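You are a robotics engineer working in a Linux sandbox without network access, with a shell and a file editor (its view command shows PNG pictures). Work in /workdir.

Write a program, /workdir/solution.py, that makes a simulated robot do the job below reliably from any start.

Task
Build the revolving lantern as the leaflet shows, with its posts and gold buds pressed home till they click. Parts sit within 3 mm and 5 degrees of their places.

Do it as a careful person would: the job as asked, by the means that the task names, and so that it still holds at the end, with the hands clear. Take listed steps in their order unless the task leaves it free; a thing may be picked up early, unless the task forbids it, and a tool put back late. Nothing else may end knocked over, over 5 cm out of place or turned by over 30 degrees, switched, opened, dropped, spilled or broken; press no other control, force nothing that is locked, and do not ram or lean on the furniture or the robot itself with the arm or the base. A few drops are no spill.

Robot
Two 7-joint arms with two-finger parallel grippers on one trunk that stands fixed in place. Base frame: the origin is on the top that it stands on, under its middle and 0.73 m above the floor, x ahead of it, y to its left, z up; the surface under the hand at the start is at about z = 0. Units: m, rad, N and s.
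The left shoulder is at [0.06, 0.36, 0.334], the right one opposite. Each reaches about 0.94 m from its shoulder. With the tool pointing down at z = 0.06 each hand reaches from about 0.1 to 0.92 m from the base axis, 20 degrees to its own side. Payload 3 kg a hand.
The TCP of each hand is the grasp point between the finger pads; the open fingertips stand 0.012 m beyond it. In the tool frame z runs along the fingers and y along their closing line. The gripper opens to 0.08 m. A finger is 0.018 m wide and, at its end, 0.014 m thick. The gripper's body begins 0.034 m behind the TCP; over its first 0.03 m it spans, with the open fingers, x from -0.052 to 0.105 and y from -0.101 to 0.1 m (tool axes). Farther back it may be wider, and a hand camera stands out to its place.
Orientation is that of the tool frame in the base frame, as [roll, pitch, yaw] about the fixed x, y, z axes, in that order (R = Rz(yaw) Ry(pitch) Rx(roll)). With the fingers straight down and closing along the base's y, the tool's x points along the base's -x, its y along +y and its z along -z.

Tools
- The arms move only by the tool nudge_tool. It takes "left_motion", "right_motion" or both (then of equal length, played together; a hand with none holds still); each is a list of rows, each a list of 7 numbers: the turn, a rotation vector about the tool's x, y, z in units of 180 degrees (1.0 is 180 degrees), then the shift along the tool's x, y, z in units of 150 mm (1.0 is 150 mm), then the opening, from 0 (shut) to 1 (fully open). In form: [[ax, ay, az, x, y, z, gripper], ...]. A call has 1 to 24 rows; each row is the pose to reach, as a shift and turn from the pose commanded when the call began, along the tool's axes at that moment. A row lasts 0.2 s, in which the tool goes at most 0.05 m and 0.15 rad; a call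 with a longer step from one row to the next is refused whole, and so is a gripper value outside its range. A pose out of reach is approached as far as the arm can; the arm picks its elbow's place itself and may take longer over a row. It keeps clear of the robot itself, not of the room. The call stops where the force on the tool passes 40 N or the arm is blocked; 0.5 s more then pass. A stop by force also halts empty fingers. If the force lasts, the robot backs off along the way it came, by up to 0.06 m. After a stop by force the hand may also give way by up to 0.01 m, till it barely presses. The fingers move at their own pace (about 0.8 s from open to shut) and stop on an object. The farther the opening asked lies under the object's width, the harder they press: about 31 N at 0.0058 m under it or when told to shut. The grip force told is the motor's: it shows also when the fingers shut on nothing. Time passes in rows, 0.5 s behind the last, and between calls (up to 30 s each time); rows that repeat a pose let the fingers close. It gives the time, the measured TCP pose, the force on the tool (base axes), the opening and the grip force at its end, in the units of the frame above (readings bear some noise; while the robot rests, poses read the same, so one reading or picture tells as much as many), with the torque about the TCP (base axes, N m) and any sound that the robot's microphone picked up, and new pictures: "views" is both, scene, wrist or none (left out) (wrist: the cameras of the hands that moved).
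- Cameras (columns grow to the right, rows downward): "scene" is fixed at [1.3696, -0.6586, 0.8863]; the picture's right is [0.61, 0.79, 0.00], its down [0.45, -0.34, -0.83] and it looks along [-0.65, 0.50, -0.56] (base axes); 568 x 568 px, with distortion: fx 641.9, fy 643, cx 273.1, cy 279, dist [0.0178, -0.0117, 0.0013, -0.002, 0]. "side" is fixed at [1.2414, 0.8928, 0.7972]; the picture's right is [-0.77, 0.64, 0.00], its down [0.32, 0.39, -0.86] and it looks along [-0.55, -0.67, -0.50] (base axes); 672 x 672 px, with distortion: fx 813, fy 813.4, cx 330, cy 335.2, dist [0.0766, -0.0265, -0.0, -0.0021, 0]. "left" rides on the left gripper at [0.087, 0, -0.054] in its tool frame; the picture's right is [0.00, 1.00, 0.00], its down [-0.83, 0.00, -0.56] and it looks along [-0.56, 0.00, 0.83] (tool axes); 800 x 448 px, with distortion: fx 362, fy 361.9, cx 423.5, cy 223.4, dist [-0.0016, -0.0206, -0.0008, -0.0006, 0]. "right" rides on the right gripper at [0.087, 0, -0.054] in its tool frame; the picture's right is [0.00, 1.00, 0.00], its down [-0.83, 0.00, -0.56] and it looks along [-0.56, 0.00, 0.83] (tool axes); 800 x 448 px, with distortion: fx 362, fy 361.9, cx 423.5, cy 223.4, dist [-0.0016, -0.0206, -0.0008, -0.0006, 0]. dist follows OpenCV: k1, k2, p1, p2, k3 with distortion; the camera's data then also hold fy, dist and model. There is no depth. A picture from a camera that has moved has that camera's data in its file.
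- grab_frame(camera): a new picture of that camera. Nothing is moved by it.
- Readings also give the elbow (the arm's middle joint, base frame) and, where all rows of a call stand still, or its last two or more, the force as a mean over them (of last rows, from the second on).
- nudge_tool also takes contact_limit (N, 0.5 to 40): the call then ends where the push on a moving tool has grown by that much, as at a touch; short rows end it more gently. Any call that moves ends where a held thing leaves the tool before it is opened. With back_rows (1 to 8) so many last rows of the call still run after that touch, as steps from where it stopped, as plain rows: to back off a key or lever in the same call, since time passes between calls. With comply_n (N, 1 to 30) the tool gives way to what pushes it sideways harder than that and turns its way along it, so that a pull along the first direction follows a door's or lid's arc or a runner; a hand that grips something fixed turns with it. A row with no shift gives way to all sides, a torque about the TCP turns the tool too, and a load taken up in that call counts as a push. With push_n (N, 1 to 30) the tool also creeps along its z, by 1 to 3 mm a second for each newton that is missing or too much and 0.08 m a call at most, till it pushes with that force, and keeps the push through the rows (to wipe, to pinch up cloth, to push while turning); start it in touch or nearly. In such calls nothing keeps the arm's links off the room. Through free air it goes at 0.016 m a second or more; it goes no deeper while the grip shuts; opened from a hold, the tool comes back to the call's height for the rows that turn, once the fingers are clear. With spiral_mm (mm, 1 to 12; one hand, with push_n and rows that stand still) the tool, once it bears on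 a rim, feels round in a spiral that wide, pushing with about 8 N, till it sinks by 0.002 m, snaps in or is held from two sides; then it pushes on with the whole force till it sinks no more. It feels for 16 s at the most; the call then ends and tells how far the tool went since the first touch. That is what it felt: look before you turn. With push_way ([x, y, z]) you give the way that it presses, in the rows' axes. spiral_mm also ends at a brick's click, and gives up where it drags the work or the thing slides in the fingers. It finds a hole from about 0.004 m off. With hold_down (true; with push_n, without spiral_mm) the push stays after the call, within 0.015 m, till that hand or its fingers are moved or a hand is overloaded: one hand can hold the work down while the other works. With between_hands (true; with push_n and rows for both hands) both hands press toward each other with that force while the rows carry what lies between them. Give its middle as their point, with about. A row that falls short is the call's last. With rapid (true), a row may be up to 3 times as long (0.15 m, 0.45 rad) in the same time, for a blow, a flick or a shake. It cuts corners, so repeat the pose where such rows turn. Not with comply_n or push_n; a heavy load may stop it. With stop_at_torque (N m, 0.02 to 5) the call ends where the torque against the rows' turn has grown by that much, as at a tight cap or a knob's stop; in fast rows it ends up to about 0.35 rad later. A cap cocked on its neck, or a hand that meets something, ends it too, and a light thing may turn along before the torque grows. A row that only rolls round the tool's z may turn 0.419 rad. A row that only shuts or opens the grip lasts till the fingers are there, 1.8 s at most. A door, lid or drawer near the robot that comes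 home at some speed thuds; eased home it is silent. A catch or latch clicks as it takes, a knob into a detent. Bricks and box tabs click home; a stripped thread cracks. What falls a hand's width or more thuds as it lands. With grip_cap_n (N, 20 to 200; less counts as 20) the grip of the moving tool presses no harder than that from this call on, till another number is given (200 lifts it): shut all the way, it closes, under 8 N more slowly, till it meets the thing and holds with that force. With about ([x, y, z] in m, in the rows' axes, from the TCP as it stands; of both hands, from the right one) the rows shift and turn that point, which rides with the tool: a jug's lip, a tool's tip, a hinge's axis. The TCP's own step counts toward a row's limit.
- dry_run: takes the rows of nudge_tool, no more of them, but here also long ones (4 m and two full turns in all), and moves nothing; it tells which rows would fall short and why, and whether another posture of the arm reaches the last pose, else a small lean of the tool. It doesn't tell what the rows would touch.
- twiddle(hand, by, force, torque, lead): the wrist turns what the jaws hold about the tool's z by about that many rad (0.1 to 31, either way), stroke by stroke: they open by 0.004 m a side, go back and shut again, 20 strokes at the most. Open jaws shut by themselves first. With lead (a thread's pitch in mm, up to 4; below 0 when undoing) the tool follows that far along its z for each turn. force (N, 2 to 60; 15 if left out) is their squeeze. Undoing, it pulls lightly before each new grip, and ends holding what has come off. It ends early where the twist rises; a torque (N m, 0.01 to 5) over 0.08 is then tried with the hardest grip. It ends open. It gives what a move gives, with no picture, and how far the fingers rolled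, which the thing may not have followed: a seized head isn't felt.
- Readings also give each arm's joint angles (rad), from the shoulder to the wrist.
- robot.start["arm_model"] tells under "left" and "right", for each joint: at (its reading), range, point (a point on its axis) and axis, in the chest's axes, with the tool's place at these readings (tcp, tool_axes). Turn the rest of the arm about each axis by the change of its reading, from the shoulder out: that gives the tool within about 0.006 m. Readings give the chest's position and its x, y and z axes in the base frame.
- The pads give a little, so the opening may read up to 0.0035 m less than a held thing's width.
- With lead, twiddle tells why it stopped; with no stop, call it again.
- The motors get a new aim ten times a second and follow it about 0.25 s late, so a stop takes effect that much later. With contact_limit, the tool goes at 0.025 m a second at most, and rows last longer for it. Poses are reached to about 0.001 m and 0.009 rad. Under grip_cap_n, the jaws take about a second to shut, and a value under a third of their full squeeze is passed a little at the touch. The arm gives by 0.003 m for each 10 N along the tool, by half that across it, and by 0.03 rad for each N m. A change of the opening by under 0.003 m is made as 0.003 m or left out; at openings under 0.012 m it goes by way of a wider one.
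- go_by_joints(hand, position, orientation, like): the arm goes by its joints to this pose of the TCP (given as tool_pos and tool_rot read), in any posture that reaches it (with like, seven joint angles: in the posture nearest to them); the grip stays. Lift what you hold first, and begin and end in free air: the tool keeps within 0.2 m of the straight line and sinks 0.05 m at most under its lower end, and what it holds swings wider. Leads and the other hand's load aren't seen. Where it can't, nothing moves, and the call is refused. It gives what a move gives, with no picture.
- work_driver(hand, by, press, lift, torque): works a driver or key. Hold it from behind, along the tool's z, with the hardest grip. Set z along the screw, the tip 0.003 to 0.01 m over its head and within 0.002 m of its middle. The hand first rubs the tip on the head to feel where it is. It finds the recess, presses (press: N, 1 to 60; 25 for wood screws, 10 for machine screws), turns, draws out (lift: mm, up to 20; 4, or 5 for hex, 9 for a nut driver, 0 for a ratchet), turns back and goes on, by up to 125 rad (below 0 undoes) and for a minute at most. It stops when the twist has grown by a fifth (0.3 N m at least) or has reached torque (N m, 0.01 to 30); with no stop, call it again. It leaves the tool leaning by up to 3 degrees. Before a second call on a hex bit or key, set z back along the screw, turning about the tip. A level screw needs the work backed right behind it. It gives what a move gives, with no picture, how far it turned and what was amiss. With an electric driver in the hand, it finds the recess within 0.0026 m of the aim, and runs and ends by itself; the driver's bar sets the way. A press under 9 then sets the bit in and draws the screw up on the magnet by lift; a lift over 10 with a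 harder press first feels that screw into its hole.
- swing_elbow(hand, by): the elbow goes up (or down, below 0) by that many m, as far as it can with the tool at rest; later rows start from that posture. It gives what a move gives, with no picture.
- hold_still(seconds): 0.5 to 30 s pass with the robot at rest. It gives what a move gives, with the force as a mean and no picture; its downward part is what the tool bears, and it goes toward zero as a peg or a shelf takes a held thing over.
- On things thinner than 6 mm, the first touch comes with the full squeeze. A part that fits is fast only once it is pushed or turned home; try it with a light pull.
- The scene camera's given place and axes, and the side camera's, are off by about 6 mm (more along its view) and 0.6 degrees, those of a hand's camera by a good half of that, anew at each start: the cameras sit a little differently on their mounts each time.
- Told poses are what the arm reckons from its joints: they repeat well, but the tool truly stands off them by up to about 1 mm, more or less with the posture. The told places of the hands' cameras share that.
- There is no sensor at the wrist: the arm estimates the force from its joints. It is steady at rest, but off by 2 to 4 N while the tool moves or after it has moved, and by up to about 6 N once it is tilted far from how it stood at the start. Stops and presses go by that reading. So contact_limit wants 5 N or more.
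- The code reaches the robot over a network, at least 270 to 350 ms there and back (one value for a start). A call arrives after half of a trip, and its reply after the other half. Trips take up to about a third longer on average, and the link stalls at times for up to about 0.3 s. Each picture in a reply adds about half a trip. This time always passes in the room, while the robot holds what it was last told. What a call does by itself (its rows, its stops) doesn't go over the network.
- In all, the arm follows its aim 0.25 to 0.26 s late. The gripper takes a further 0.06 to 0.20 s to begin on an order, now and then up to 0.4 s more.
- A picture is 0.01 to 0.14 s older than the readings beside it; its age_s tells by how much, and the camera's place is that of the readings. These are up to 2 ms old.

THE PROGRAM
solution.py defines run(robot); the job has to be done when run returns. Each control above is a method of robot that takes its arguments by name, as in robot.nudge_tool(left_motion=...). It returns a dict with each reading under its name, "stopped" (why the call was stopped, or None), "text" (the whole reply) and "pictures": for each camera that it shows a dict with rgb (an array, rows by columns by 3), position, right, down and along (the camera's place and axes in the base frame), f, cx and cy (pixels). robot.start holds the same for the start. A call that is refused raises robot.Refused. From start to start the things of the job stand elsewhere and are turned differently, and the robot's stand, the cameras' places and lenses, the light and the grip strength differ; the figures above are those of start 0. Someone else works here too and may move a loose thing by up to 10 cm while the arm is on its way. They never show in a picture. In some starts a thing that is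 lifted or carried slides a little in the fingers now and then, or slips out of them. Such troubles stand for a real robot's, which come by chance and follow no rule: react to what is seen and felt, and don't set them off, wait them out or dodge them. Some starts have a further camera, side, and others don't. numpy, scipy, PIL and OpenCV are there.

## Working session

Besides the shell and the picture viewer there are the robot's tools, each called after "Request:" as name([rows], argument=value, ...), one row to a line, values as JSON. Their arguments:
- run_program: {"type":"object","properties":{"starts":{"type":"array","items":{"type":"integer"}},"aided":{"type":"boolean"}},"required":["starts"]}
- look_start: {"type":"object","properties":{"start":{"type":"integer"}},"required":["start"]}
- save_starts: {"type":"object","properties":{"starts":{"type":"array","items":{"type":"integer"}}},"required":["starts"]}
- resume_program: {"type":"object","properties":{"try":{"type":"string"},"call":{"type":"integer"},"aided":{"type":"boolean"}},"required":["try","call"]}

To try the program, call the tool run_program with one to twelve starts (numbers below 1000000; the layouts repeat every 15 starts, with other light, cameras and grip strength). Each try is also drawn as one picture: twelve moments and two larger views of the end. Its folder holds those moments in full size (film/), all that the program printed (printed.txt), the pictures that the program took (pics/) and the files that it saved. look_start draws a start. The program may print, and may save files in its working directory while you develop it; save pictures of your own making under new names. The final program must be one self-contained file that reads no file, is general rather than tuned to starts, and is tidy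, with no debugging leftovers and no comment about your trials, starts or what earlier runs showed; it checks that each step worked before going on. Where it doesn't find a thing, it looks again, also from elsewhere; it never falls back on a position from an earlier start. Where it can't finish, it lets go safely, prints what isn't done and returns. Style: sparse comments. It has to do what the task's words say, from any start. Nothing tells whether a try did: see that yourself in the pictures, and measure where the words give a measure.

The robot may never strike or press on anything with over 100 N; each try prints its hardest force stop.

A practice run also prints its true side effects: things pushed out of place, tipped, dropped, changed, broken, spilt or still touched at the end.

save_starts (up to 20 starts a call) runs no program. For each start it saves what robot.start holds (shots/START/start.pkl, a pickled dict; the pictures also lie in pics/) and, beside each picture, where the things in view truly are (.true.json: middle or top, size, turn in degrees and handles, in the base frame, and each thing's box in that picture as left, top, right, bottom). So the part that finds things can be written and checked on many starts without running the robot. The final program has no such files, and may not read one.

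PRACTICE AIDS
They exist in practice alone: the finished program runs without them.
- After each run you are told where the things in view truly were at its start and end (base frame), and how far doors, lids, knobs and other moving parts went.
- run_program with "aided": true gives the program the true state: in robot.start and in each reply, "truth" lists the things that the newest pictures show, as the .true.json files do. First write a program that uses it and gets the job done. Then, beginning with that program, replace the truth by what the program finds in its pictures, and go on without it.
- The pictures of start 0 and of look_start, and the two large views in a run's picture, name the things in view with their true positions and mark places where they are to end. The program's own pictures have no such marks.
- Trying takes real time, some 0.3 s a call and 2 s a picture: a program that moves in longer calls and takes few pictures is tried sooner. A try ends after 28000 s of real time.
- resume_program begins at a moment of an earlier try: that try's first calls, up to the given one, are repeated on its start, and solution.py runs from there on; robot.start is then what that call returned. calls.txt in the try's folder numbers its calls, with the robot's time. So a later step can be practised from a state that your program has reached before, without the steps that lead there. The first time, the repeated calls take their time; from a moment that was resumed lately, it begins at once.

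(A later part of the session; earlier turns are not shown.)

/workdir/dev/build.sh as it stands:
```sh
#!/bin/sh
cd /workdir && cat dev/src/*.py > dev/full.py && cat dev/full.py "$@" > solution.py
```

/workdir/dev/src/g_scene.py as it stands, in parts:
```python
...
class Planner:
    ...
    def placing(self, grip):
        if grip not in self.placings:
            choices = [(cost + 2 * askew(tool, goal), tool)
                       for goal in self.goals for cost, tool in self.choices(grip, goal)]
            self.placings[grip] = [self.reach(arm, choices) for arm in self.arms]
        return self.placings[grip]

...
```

```bash
cd /workdir/dev; sed -i 's/cost + 2 \* askew(tool, goal)/cost + 4 * askew(tool, goal)/' src/g_scene.py; ./build.sh
(python3 t17.py 0 1 2 3 4 5 6 > /tmp/a.txt 2>&1 &) ; timeout 570 python3 t17.py 7 8 9 10 11 12 13 14 > /tmp/b.txt 2>&1; sleep 5; cat /tmp/a.txt /tmp/b.txt | grep -E "==|FAIL|ins |shift lamp| t " | sed 's/pick([^)]*)//' | tr '\n' ';' | sed 's/==/\n/g; s/  */ /g'
```

```text
 layout 0; ins lamp r 5.2 place(y90 l12 z137); ins bud l 6.4 place(y90 l90 z204); ins bud l 6.5 place(y90 l90 z204); ins bud r 7.1 place(y-90 l90 z204); ins bud r 6.6 place(y-90 l90 z204); t 70.6;
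 layout 1; ins lamp r 2.8 place(y90 l0 z137); ins bud l 7.4 place(y-90 l90 z204); ins bud l 6.1 place(y90 l90 z204); ins bud l 6.4 place(y-90 l90 z204); ins bud l 10.6 place(y-105 l75 z206); t 52.8;
 layout 2; ins lamp l 3.7 place(y-90 l0 z137); ins bud l 7.1 place(y90 l75 z206); ins bud l 6.2 place(y90 l90 z204); ins bud l 5.1 place(y-90 l0 z206); ins bud r 5.1 place(y90 l0 z206); t 99.1;
 layout 3; shift lamp r 13.1 place(y135 l0 z22) [ 470. -484. 18.]; shift lamp r 8.9 place(y-30 l84 z92) [475. 116. 39.]; ins lamp l 3.3 place(y-90 l0 z136); ins bud l 6.7 place(y90 l90 z204); ins bud l 6.1 place(y90 l90 z204); ins bud l 6.0 place(y-90 l90 z204); ins bud l 5.0 place(y-90 l0 z205); t 84.6;
 layout 4; shift lamp r 10.4 place(y135 l10 z16) [ 509. -585. 22.]; shift lamp r 6.0 place(y90 l90 z99) [415. -45. 39.]; ins lamp r 3.3 place(y90 l0 z136); ins bud l 7.2 place(y90 l75 z205); ins bud l 6.3 place(y90 l90 z204); ins bud l 5.0 place(y-90 l0 z205); ins bud r 5.0 place(y90 l0 z205); t 86.3;
 layout 5; ins lamp r 2.5 place(y90 l0 z137); ins bud l 7.0 place(y90 l90 z204); ins bud l 6.0 place(y90 l90 z204); ins bud l 7.0 place(y-90 l90 z204); ins bud l 5.1 place(y-90 l0 z206); t 54.1;
 layout 6; ins lamp l 2.6 place(y-90 l0 z137); ins bud l 6.5 place(y90 l90 z204); ins bud l 5.8 place(y90 l90 z204); ins bud l 6.3 place(y-90 l90 z204); ins bud l 7.1 place(y-90 l75 z206); t 77.1;
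 layout 7; ins lamp r 2.9 place(y90 l0 z137); ins bud l 6.4 place(y90 l90 z204); ins bud l 6.3 place(y90 l90 z204); ins bud l 5.2 place(y-90 l0 z206); ins bud r 5.2 place(y90 l0 z206); t 44.3;
 layout 8; ins lamp r 2.4 place(y90 l0 z137); ins bud l 6.5 place(y90 l90 z204); ins bud l 6.1 place(y90 l90 z204); ins bud r 7.7 place(y-90 l90 z204); ins bud r 5.2 place(y90 l0 z206); t 83.8;
 layout 9; ins lamp r 2.7 place(y90 l0 z137); ins bud l 6.5 place(y90 l90 z205); ins bud l 7.6 place(y90 l75 z206); ins bud r 5.9 place(y-90 l90 z205); ins bud l 8.3 place(y-90 l75 z206); t 52.5;
 layout 10; ins lamp r 2.6 place(y90 l0 z136); ins bud l 6.5 place(y90 l90 z204); ins bud l 6.2 place(y90 l90 z204); ins bud l 4.7 place(y-90 l0 z205); ins bud l 4.9 place(y-90 l0 z205); t 74.1;
 layout 11; ins lamp l 4.6 place(y-90 l12 z136); ins bud l 6.8 place(y90 l90 z204); ins bud l 6.6 place(y90 l75 z205); ins bud l 6.9 place(y-90 l90 z204); ins bud l 5.0 place(y-90 l0 z205); t 67.5;
 layout 12; ins lamp r 2.9 place(y90 l0 z137); ins bud l 7.3 place(y-90 l90 z204); ins bud l 6.1 place(y90 l90 z204); ins bud l 6.9 place(y-90 l90 z204); ins bud l 11.8 place(y-105 l75 z206); t 70.1;
 layout 13; ins lamp r 2.6 place(y90 l0 z137); ins bud l 6.8 place(y90 l90 z204); ins bud l 6.7 place(y90 l75 z206); ins bud l 6.6 place(y-90 l90 z204); ins bud l 10.2 place(y-105 l75 z206); t 87.2;
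 layout 14; ins lamp r 2.3 place(y90 l0 z136); ins bud l 3.4 place(y-90 l0 z205); ins bud l 7.1 place(y-90 l90 z204); ins bud r 10.1 place(y-90 l75 z205); ins bud r 5.0 place(y90 l0 z205); t 41.1;
```

```bash
cd /workdir; cat dev/src/d_sight.py dev/src/e_search.py; grep -nE '^.{121,}$' solution.py
```

```text
# ---------------------------------------------------------------- pictures

# Ranges of log(red / green), log(green / blue) and log(red), each relative to the tray's wood.
TINTS = {RED: ((0.55, 3), (-1.2, 0.3), (-3, 0.5)), MAROON: ((0.2, 3), (-0.17, 0.22), (-4, -0.05)),
         PINK: ((0.22, 0.56), (-1, -0.25), (-1, 1)), YELLOW: ((-0.1, 0.4), (0.35, 2), (-1.2, 1)),
         GOLD: ((-0.05, 0.42), (0.1, 0.6), (-1.1, 1)), WOOD: ((-0.1, 0.22), (-0.11, 0.24), (-0.6, 1)),
         WHITE: ((-0.3, -0.03), (-0.6, -0.15), (-0.4, 1)), GREEN: ((-3, -0.14), (-0.4, 0.6), (-3, -0.2)),
         DARK: ((-1, 3), (-2, 1), (-5, -0.85)), TABLE: ((-0.18, 0.14), (-0.45, -0.02), (-3, -0.42))}


class Camera:
    """A hand camera: where it sits on the tool, and its colour balance."""

    def __init__(self, picture, tool):
        axes = np.array([picture['right'], picture['down'], picture['along']]).T
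        self.mount = inv(tool) @ pose(picture['position'], Rotation.from_matrix(axes).as_matrix())
        self.focus = np.array([picture['f'], picture.get('fy', picture['f'])])
        self.centre = np.array([picture['cx'], picture['cy']])
        self.dist = np.array(picture.get('dist', np.zeros(5)), float)
        self.size = np.array(picture['rgb'].shape[1::-1])
        self.tray = np.array([190.0, 170.0, 120.0])


class View:
    """One picture with the pose it was taken from, and what stood in its way."""

    def __init__(self, camera, rgb, tool, opening, blockers=()):
        self.camera, self.tool, self.blockers = camera, tool, blockers
        self.rgb = cv2.GaussianBlur(np.ascontiguousarray(rgb, np.uint8), (0, 0), 0.7)
        self.fingers = finger_boxes(opening)

    @property
    def pose(self):
        return self.tool @ self.camera.mount

    def project(self, points):
        """Pixels of points."""
        local = carry(inv(self.pose), points)
        x, y = np.moveaxis(local[..., :2] / np.maximum(local[..., 2:], 1e-6), -1, 0).clip(-3, 3)
        k1, k2, p1, p2, k3 = self.camera.dist
        r = np.minimum(x * x + y * y, 2.5)
        bend = 1 + r * (k1 + r * (k2 + r * k3))
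        flat = np.stack([x * bend + 2 * p1 * x * y + p2 * (r + 2 * x * x),
                         y * bend + 2 * p2 * x * y + p1 * (r + 2 * y * y)], -1)
        return flat * self.camera.focus + self.camera.centre

    def shows(self, points, border=4):
        """Which points lie in the picture and clear of the fingers."""
        uv = self.project(points)
        good = ((uv > border) & (uv < self.camera.size - border)).all(-1)
        eye = at(self.camera.mount)
        rays = carry(inv(self.tool), points) - eye
        good &= rays @ self.camera.mount[:3, 2] > 0.01
        for centre, half in self.fingers:
            a, b = [(centre + s * (half + 0.002) - eye) / np.where(rays == 0, 1e-9, rays) for s in (-1, 1)]
            enter, leave = np.minimum(a, b).max(-1), np.maximum(a, b).min(-1)
            good &= (enter > leave) | (leave < 0)
        return good

    def sample(self, uv):
        """Balanced colours at pixels; the tray is 1 in each channel."""
        rgb = cv2.remap(self.rgb, uv.astype(np.float32), None, cv2.INTER_LINEAR, borderMode=cv2.BORDER_REPLICATE)
        return rgb / self.camera.tray.astype(np.float32)


def likeness(rgb, colour):
    """How well balanced colours match one of the kit's, from 0 to 1."""
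    r, g, b = np.moveaxis(np.log(np.maximum(rgb, 0) + 0.02), -1, 0)
    match = 1.0
    for value, (low, high), soft in zip((r - g, g - b, r), TINTS[colour], (0.08, 0.1, 0.2)):
        match = match * np.clip(np.minimum(value - low, high - value) / soft + 0.5, 0, 1)
    return match


def first_hit(things, eye, rays):
    """Distance, colour, thing number and solid number of what each ray meets first."""
    far, what = np.full(len(rays), np.inf), np.full((3, len(rays)), -1)
    for k, thing in enumerate(things):
        towards = thing.middle - eye
        near = np.flatnonzero(towards @ towards - (rays @ towards).clip(0) ** 2 < thing.shape.radius ** 2)
        if len(near):
            reach, solid = thing.shape.cast(carry(inv(thing.pose), eye), rays[near] @ thing.pose[:3, :3])
            first = reach < far[near]
            near, solid = near[first], solid[first]
            far[near], what[:, near] = reach[first], (thing.shape.colours[solid], np.full(len(near), k), solid)
    return far, *what


class Outline:
    """The colour edges of a thing that a view should show, and where the picture has them."""

    def __init__(self, thing, view, others):
        shape, eye = thing.shape, at(view.pose)
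        self.view = view
        facing = np.einsum('nfi,ni->nf', shape.faces, carry(inv(thing.pose), eye) - shape.points) > 0
        sharp = np.einsum('ni,ni->n', shape.faces[:, 0], shape.faces[:, 1]) < 0.5
        use = np.where(sharp, facing.any(1), facing[:, 0] != facing[:, 1]) & (shape.colours[shape.owner] != PLAIN)
        use[use] = view.shows(carry(thing.pose, shape.points[use]))
        points, runs = carry(thing.pose, shape.points[use]), shape.runs[use] @ thing.pose[:3, :3].T
        sight, far = unit(points - eye), np.linalg.norm(points - eye, axis=1)
        across, pixel = unit(np.cross(sight, runs)), 1 / view.camera.focus[0]
        rays = unit(np.r_[sight - 1.3 * pixel * across, sight + 1.3 * pixel * across])
        hits = first_hit([thing, *others, *view.blockers], eye, rays)
        reach, colour, which, solid = (h.reshape(2, -1) for h in hits)
        own = (which == 0) & (solid == shape.owner[use])
        good = (own[0] != own[1]) & (colour[0] != colour[1]) & (reach.min(0) > far - 0.012)
        self.points, self.runs = points[good], runs[good]
        self.inner, self.outer = np.where(own[0], colour, colour[::-1])[:, good]
        self.across = (across * np.where(own[0], 1, -1)[:, None])[good]

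    def measure(self, move, reach):
        """Finds each edge within reach pixels of where it is expected after the move."""
        uv, ahead, beside = self.view.project(
            carry(move, [self.points, self.points + 0.1 * self.runs, self.points + 1e-4 * self.across]))
        self.length = (np.linalg.norm(ahead - uv, axis=1) * 10).clip(0, 12)
        self.normal = unit((ahead - uv)[:, ::-1] * (1, -1))
        self.normal *= np.sign((self.normal * (beside - uv)).sum(1))[:, None]
        steps = np.arange(-reach - 2, reach + 2.01, 0.5)
        rgb = self.view.sample(uv[:, None] + steps[:, None] * self.normal[:, None])
        change = np.linalg.norm(rgb[:, 2:] - rgb[:, :-2], axis=2)[:, 2:-2]
        before, slope, after = change[:, :-2], change[:, 1:-1], change[:, 2:]
        gate = np.zeros_like(slope)
        for colour in np.unique(self.inner):
            match = likeness(rgb[self.inner == colour], colour)
            gate[self.inner == colour] = match[:, :-8] * (1 - match[:, 8:])
        for colour in {TABLE, RED} & set(self.outer.tolist()):
            rows = (self.outer == colour) & (self.inner != DARK)
            if rows.any():
                match = likeness(rgb[rows], colour)
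                gate[rows] = np.maximum(gate[rows], 0.8 * match[:, 8:] * (1 - match[:, :-8]))
        score = gate * np.minimum(slope / 0.06, 1) * (slope >= before) * (slope > after)
        merit = score * np.sqrt(slope) * np.exp(-0.7 * (steps[4:-4] / reach) ** 2)
        best = np.arange(len(uv)), merit.argmax(1)
        bow = np.minimum(before[best] - 2 * slope[best] + after[best], -1e-6)
        offset = steps[4:-4][best[1]] + np.clip(0.25 * (before[best] - after[best]) / bow, -0.25, 0.25)
        self.found, self.trust = uv + offset[:, None] * self.normal, score[best]

    def errors(self, move, slack):
        """Errors in pixels, their weights, the points, and the errors' change with a shift of each point."""
        points = carry(move, self.points)
        error = ((self.view.project(points) - self.found) * self.normal).sum(1)
        seen = self.view.pose
        local = carry(inv(seen), points)
        pull = self.normal * self.view.camera.focus / local[:, 2:]
        pull = np.c_[pull, -(pull * local[:, :2]).sum(1) / local[:, 2]] @ seen[:3, :3].T
        return error, self.length * self.trust / (1 + (error / slack) ** 2) ** 2, points, pull


def outlines(group, views, others):
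    lines = (Outline(t, view, [o for o in (*group, *others) if o is not t]) for t in group for view in views)
    return [line for line in lines if len(line.points) > 3]


def support(lines, move=np.eye(4)):
    """The share of the expected edges that the pictures have."""
    for line in lines:
        line.measure(move, 2.5)
    return sum(line.errors(move, 2.5)[1].sum() for line in lines) / (sum(line.length.sum() for line in lines) + 20)


def swelling(pull):
    """The errors' change as all outlines swell, by one pixel and by one millimetre."""
    return np.c_[np.ones(len(pull)), np.linalg.norm(pull, axis=1) / 1000]


def fit(group, views, others, spread, pivot=None, reaches=(10, 5, 2.5)):
    """The rigid move that brings things to where the pictures have them, and its support.

    spread: how far they may be off, in mm along and degrees about the pivot's axes."""
    pivot = pose(group[0].middle) if pivot is None else pivot
    stiffness = np.diag(1 / np.r_[np.array(spread) * np.repeat([0.001, DEG], 3), 0.3, 0.2] ** 2)
    state, move = np.zeros(8), np.eye(4)
    for reach in reaches:
        lines, undo = outlines([t.moved(move) for t in group], views, others), inv(move)
        for line in lines:
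            line.measure(np.eye(4), reach)
        for slack in (reach, reach / 2, reach / 2) if lines else ():
            error, weight, points, pull = map(np.concatenate, zip(*(line.errors(move @ undo, slack) for line in lines)))
            lever = np.cross(points - at(move @ pivot), pull)
            J = np.c_[pull @ pivot[:3, :3], lever @ pivot[:3, :3], swelling(pull)]
            error, weight = error + J[:, 6:] @ state[6:], weight / 6
            state -= np.linalg.solve(J.T * weight @ J + stiffness, J.T @ (weight * error) + stiffness @ state)
            move = pivot @ pose(state[:3], rot(state[3:6])) @ inv(pivot)
    return move, support(lines, move @ undo)


def refit(group, views, others, spread, pivot=None):
    """The better of a fit that looks close by and one that looks farther."""
    fits = (fit(group, views, others, spread, pivot, reaches) for reaches in ((8, 4, 2.5), (24, 12, 5, 2.5)))
    return max(fits, key=lambda result: result[1])


def register(view, group, others, pivot):
    """Corrects a view's pose by things whose places are known."""
    move, share = fit(group, [view], others, (1, 1, 1, 0.2, 0.2, 0.2), pivot, (4, 2.5))
    if share > 0.25:
        view.tool = inv(move) @ view.tool


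def balance(camera, views, base):
    """Sets the camera's colour balance by the tray round the base."""
    line = np.linspace(-0.12, 0.12, 25)
    ring = carry(base, [(x, y, TRAY_TOP - BASE_TOP) for x in line for y in line if max(abs(x), abs(y)) > 0.105])
    colours = [view.sample(view.project(ring)[None])[0, view.shows(ring)] for view in views]
    camera.tray = camera.tray * np.median(np.concatenate(colours), 0)


def calibrate(camera, views, place, others):
    """Corrects the camera's mount from several views of the base; gives the base's pose and support."""
    stiffness = np.diag(1 / np.r_[[0.01] * 3, [0.02] * 3, 0.05, 0.05, 0.0005, 0.001, 0.001, 0.1, 0.3, 0.2] ** 2)
    state = np.zeros(14)
    for reach in (24, 16, 8, 4, 2.5, 2.5):
        lines, undo = outlines([Thing(BASE, place)], views, others), inv(place)
        for line in lines:
            line.measure(np.eye(4), reach)
        for slack in (reach, reach / 2, reach / 3) if lines else ():
            A, b = stiffness.copy(), stiffness @ state
            for line in lines:
                error, weight, points, pull = line.errors(place @ undo, slack)
                seen = line.view.pose
                J = np.c_[-pull @ seen[:3, :3], -np.cross(points - at(seen), pull) @ seen[:3, :3],
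                          pull, np.cross(points - at(place), pull), swelling(pull)]
                A, b = A + J.T * weight @ J / 6, b + J.T @ (weight * (error + J[:, 12:] @ state[12:])) / 6
            step = -np.linalg.solve(A, b)
            state += step
            camera.mount = camera.mount @ pose(step[:3], rot(step[3:6]))
            place = pose(at(place) + step[6:9], rot(step[9:12]) @ place[:3, :3])
    return place, support(lines, place @ undo)


# ---------------------------------------------------------------- searching

CELL = 0.004


def cover(view, things):
    """For each pixel, the height in cm of the tallest known thing that shows there; fingers count as 255."""
    patches = [(255, carry(view.tool, box_corners(b[None] + [[0], [0.002]]))) for b in view.fingers]
    for thing in (*things, *view.blockers):
        for solid in thing.shape.solids:
            corners = carry(thing.pose, solid.rings.reshape(-1, 3))
            patches.append((max(int(corners[:, 2].max() * 100) + 1, 0), corners))
    heights, seen = np.zeros(view.camera.size[::-1], np.uint8), view.pose
    for height, corners in sorted(patches, key=lambda patch: patch[0]):
        if ((corners - at(seen)) @ seen[:3, 2]).min() > 0.005:
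            cv2.fillConvexPoly(heights, cv2.convexHull(view.project(corners).astype(np.int32)), height)
    return cv2.dilate(heights, np.ones((5, 5), np.uint8))


def slices(shape, marks, stance):
    """Yields level cuts through the marked solids: colour, height and each solid's points from above."""
    for colour in set(shape.colours[marks].tolist()):
        clouds = [carry(stance, shape.points[shape.owner == k]) for k in marks if shape.colours[k] == colour]
        low, high = np.percentile(np.concatenate(clouds)[:, 2], (0, 100))
        top = max((low + high) / 2, high - 0.012)
        for z in np.arange(top, low - 1e-6, -0.05) if colour == MAROON else [top]:
            yield colour, z, [plan for cloud in clouds if len(plan := cloud[np.abs(cloud[:, 2] - z) < 0.013, :2])]


class Chart:
    """Maps of how much each place looks like a colour, over the views that have it clear of known things."""

    def __init__(self, views, known, low, high, table=(-np.inf, np.inf)):
        self.views, self.covers, self.maps = views, [cover(view, known) for view in views], {}
        self.table, self.lines = table, [np.arange(a, b, CELL) for a, b in zip(low, high)]
        self.grid = np.stack(np.meshgrid(*self.lines, [0.0]), -1)[:, :, 0]

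    def map(self, colour, z):
        """The sum of likenesses and the number of views at each place."""
        key = colour, round(z / CELL)
        if key not in self.maps:
            points = self.grid + Z * key[1] * CELL
            total, count = self.maps[key] = np.zeros((2, *points.shape[:2]), np.float32)
            for view, heights in zip(self.views, self.covers):
                uv = view.project(points).astype(np.float32)
                clear = cv2.remap(heights, uv, None, cv2.INTER_NEAREST, borderValue=255) < max(z * 100, 0.5)
                if z < 0.03:
                    eye = at(view.pose)
                    behind = (eye + (points - eye) * eye[2] / (eye[2] - z))[..., :2]
                    clear &= ((behind > self.table[0]) & (behind < self.table[1])).all(-1)
                total[clear] += likeness(view.sample(uv)[clear], colour)
                count += clear
        return self.maps[key]

    def match(self, shape, marks, stance):
        """How well the marked solids of a shape in this stance stand out from their surroundings at each place."""
        scores = []
        for colour, z, plans in slices(shape, marks, stance):
            half = int(np.abs(np.concatenate(plans)).max() / CELL) + 5
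            inside = np.zeros((2 * half + 1, 2 * half + 1), np.uint8)
            for plan in plans:
                cv2.fillConvexPoly(inside, cv2.convexHull(((plan / CELL + half) * 16).astype(np.int32)), 1, shift=4)
            if colour == GREEN:
                inside -= cv2.erode(inside, np.ones((3, 3), np.uint8))
            ring = cv2.dilate(inside, np.ones((7, 7), np.uint8)) - inside
            total, count = self.map(colour, z)
            wide = cv2.morphologyEx(total / (count + 0.01), cv2.MORPH_OPEN, np.ones_like(inside))
            (inner, seen), (outer, seen_round) = (
                [cv2.filter2D(m, -1, mask / mask.sum()) for m in (total - wide * count, count)]
                for mask in (inside, ring))
            scores.append(np.clip(inner / (seen + 0.3) - outer / (seen_round + 0.01), 0, 1))
        return np.prod(scores, 0) ** (1 / len(scores))

    def peaks(self, shape, marks, stances, count):
        """The likeliest places, each as its stances with the best first."""
        scores = np.array([self.match(shape, marks, stance) for stance in stances])
        best = scores.max(0)
        rows, columns = np.nonzero((best == ndimage.maximum_filter(best, 9)) & (best > 0.02))
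        for k in np.argsort(-best[rows, columns])[:count]:
            around = tuple(slice(max(i - 3, 0), i + 4) for i in (rows[k], columns[k]))
            local = scores[(slice(None), *around)].reshape(len(stances), -1)
            places = self.grid[around].reshape(-1, 3)[local.argmax(1)]
            yield [shifted(stances[s], places[s]) for s in np.argsort(-local.max(1))]


def best_views(thing, views, count):
    """The views that show most of a thing, and largest."""
    points = thing.cloud[::len(thing.shape.cloud) // 20]
    merit = np.array([view.shows(points).mean() / np.linalg.norm(at(view.pose) - thing.middle) for view in views])
    return [views[k] for k in np.argsort(-merit)[:count] if merit[k] > 0]


def identify(guesses, views, known, spread):
    """Fits each guess at one thing; gives the best of them and its support."""
    views, results = best_views(guesses[0], views, 10), []
    for guess in guesses:
        move, share = fit([guess], views, known, spread, reaches=(14, 7, 4, 2.5))
        results.append((share, guess.moved(move)))
    share, thing = max(results, key=lambda result: result[0])
    return thing, share


def right_way_round(post, views, known):
    """A fallen post, turned end for end if its outline and the short, square end of its tenon fit better so."""
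    views = best_views(post, views, 6)

    def merit(place):
        end = carry(place, np.outer((0.003, -0.004), Z))
        steps = np.linalg.norm([np.diff(view.sample(view.project(end)[None]), axis=1) for view in views], axis=3)
        return support(outlines([Thing(POST, place)], views, known)) + 0.1 * np.median(steps)

    return max(post.pose, post.pose @ pose(Z * 0.168, rot(Y * np.pi)), key=merit)


def resting(shape, heights, tilts=(0,), turns=(0,), axis=Y):
    """Poses of a shape that rests at these heights with its middle over the origin; angles in degrees."""
    poses = [spin(Z * turn * DEG) @ spin(axis * tilt * DEG) for tilt in tilts for turn in turns]
    return [shifted(p, np.r_[-carry(p, shape.middle)[:2], z - carry(p, shape.cloud)[:, 2].min()])
            for p in poses for z in np.atleast_1d(heights)]
```

```bash
cd /workdir; dev/build.sh; cp -r dev/src dev/src_run036; grep -c "" solution.py; grep -nE "pickle|open\(|truth|_LOG" solution.py
```

```text
1881
```

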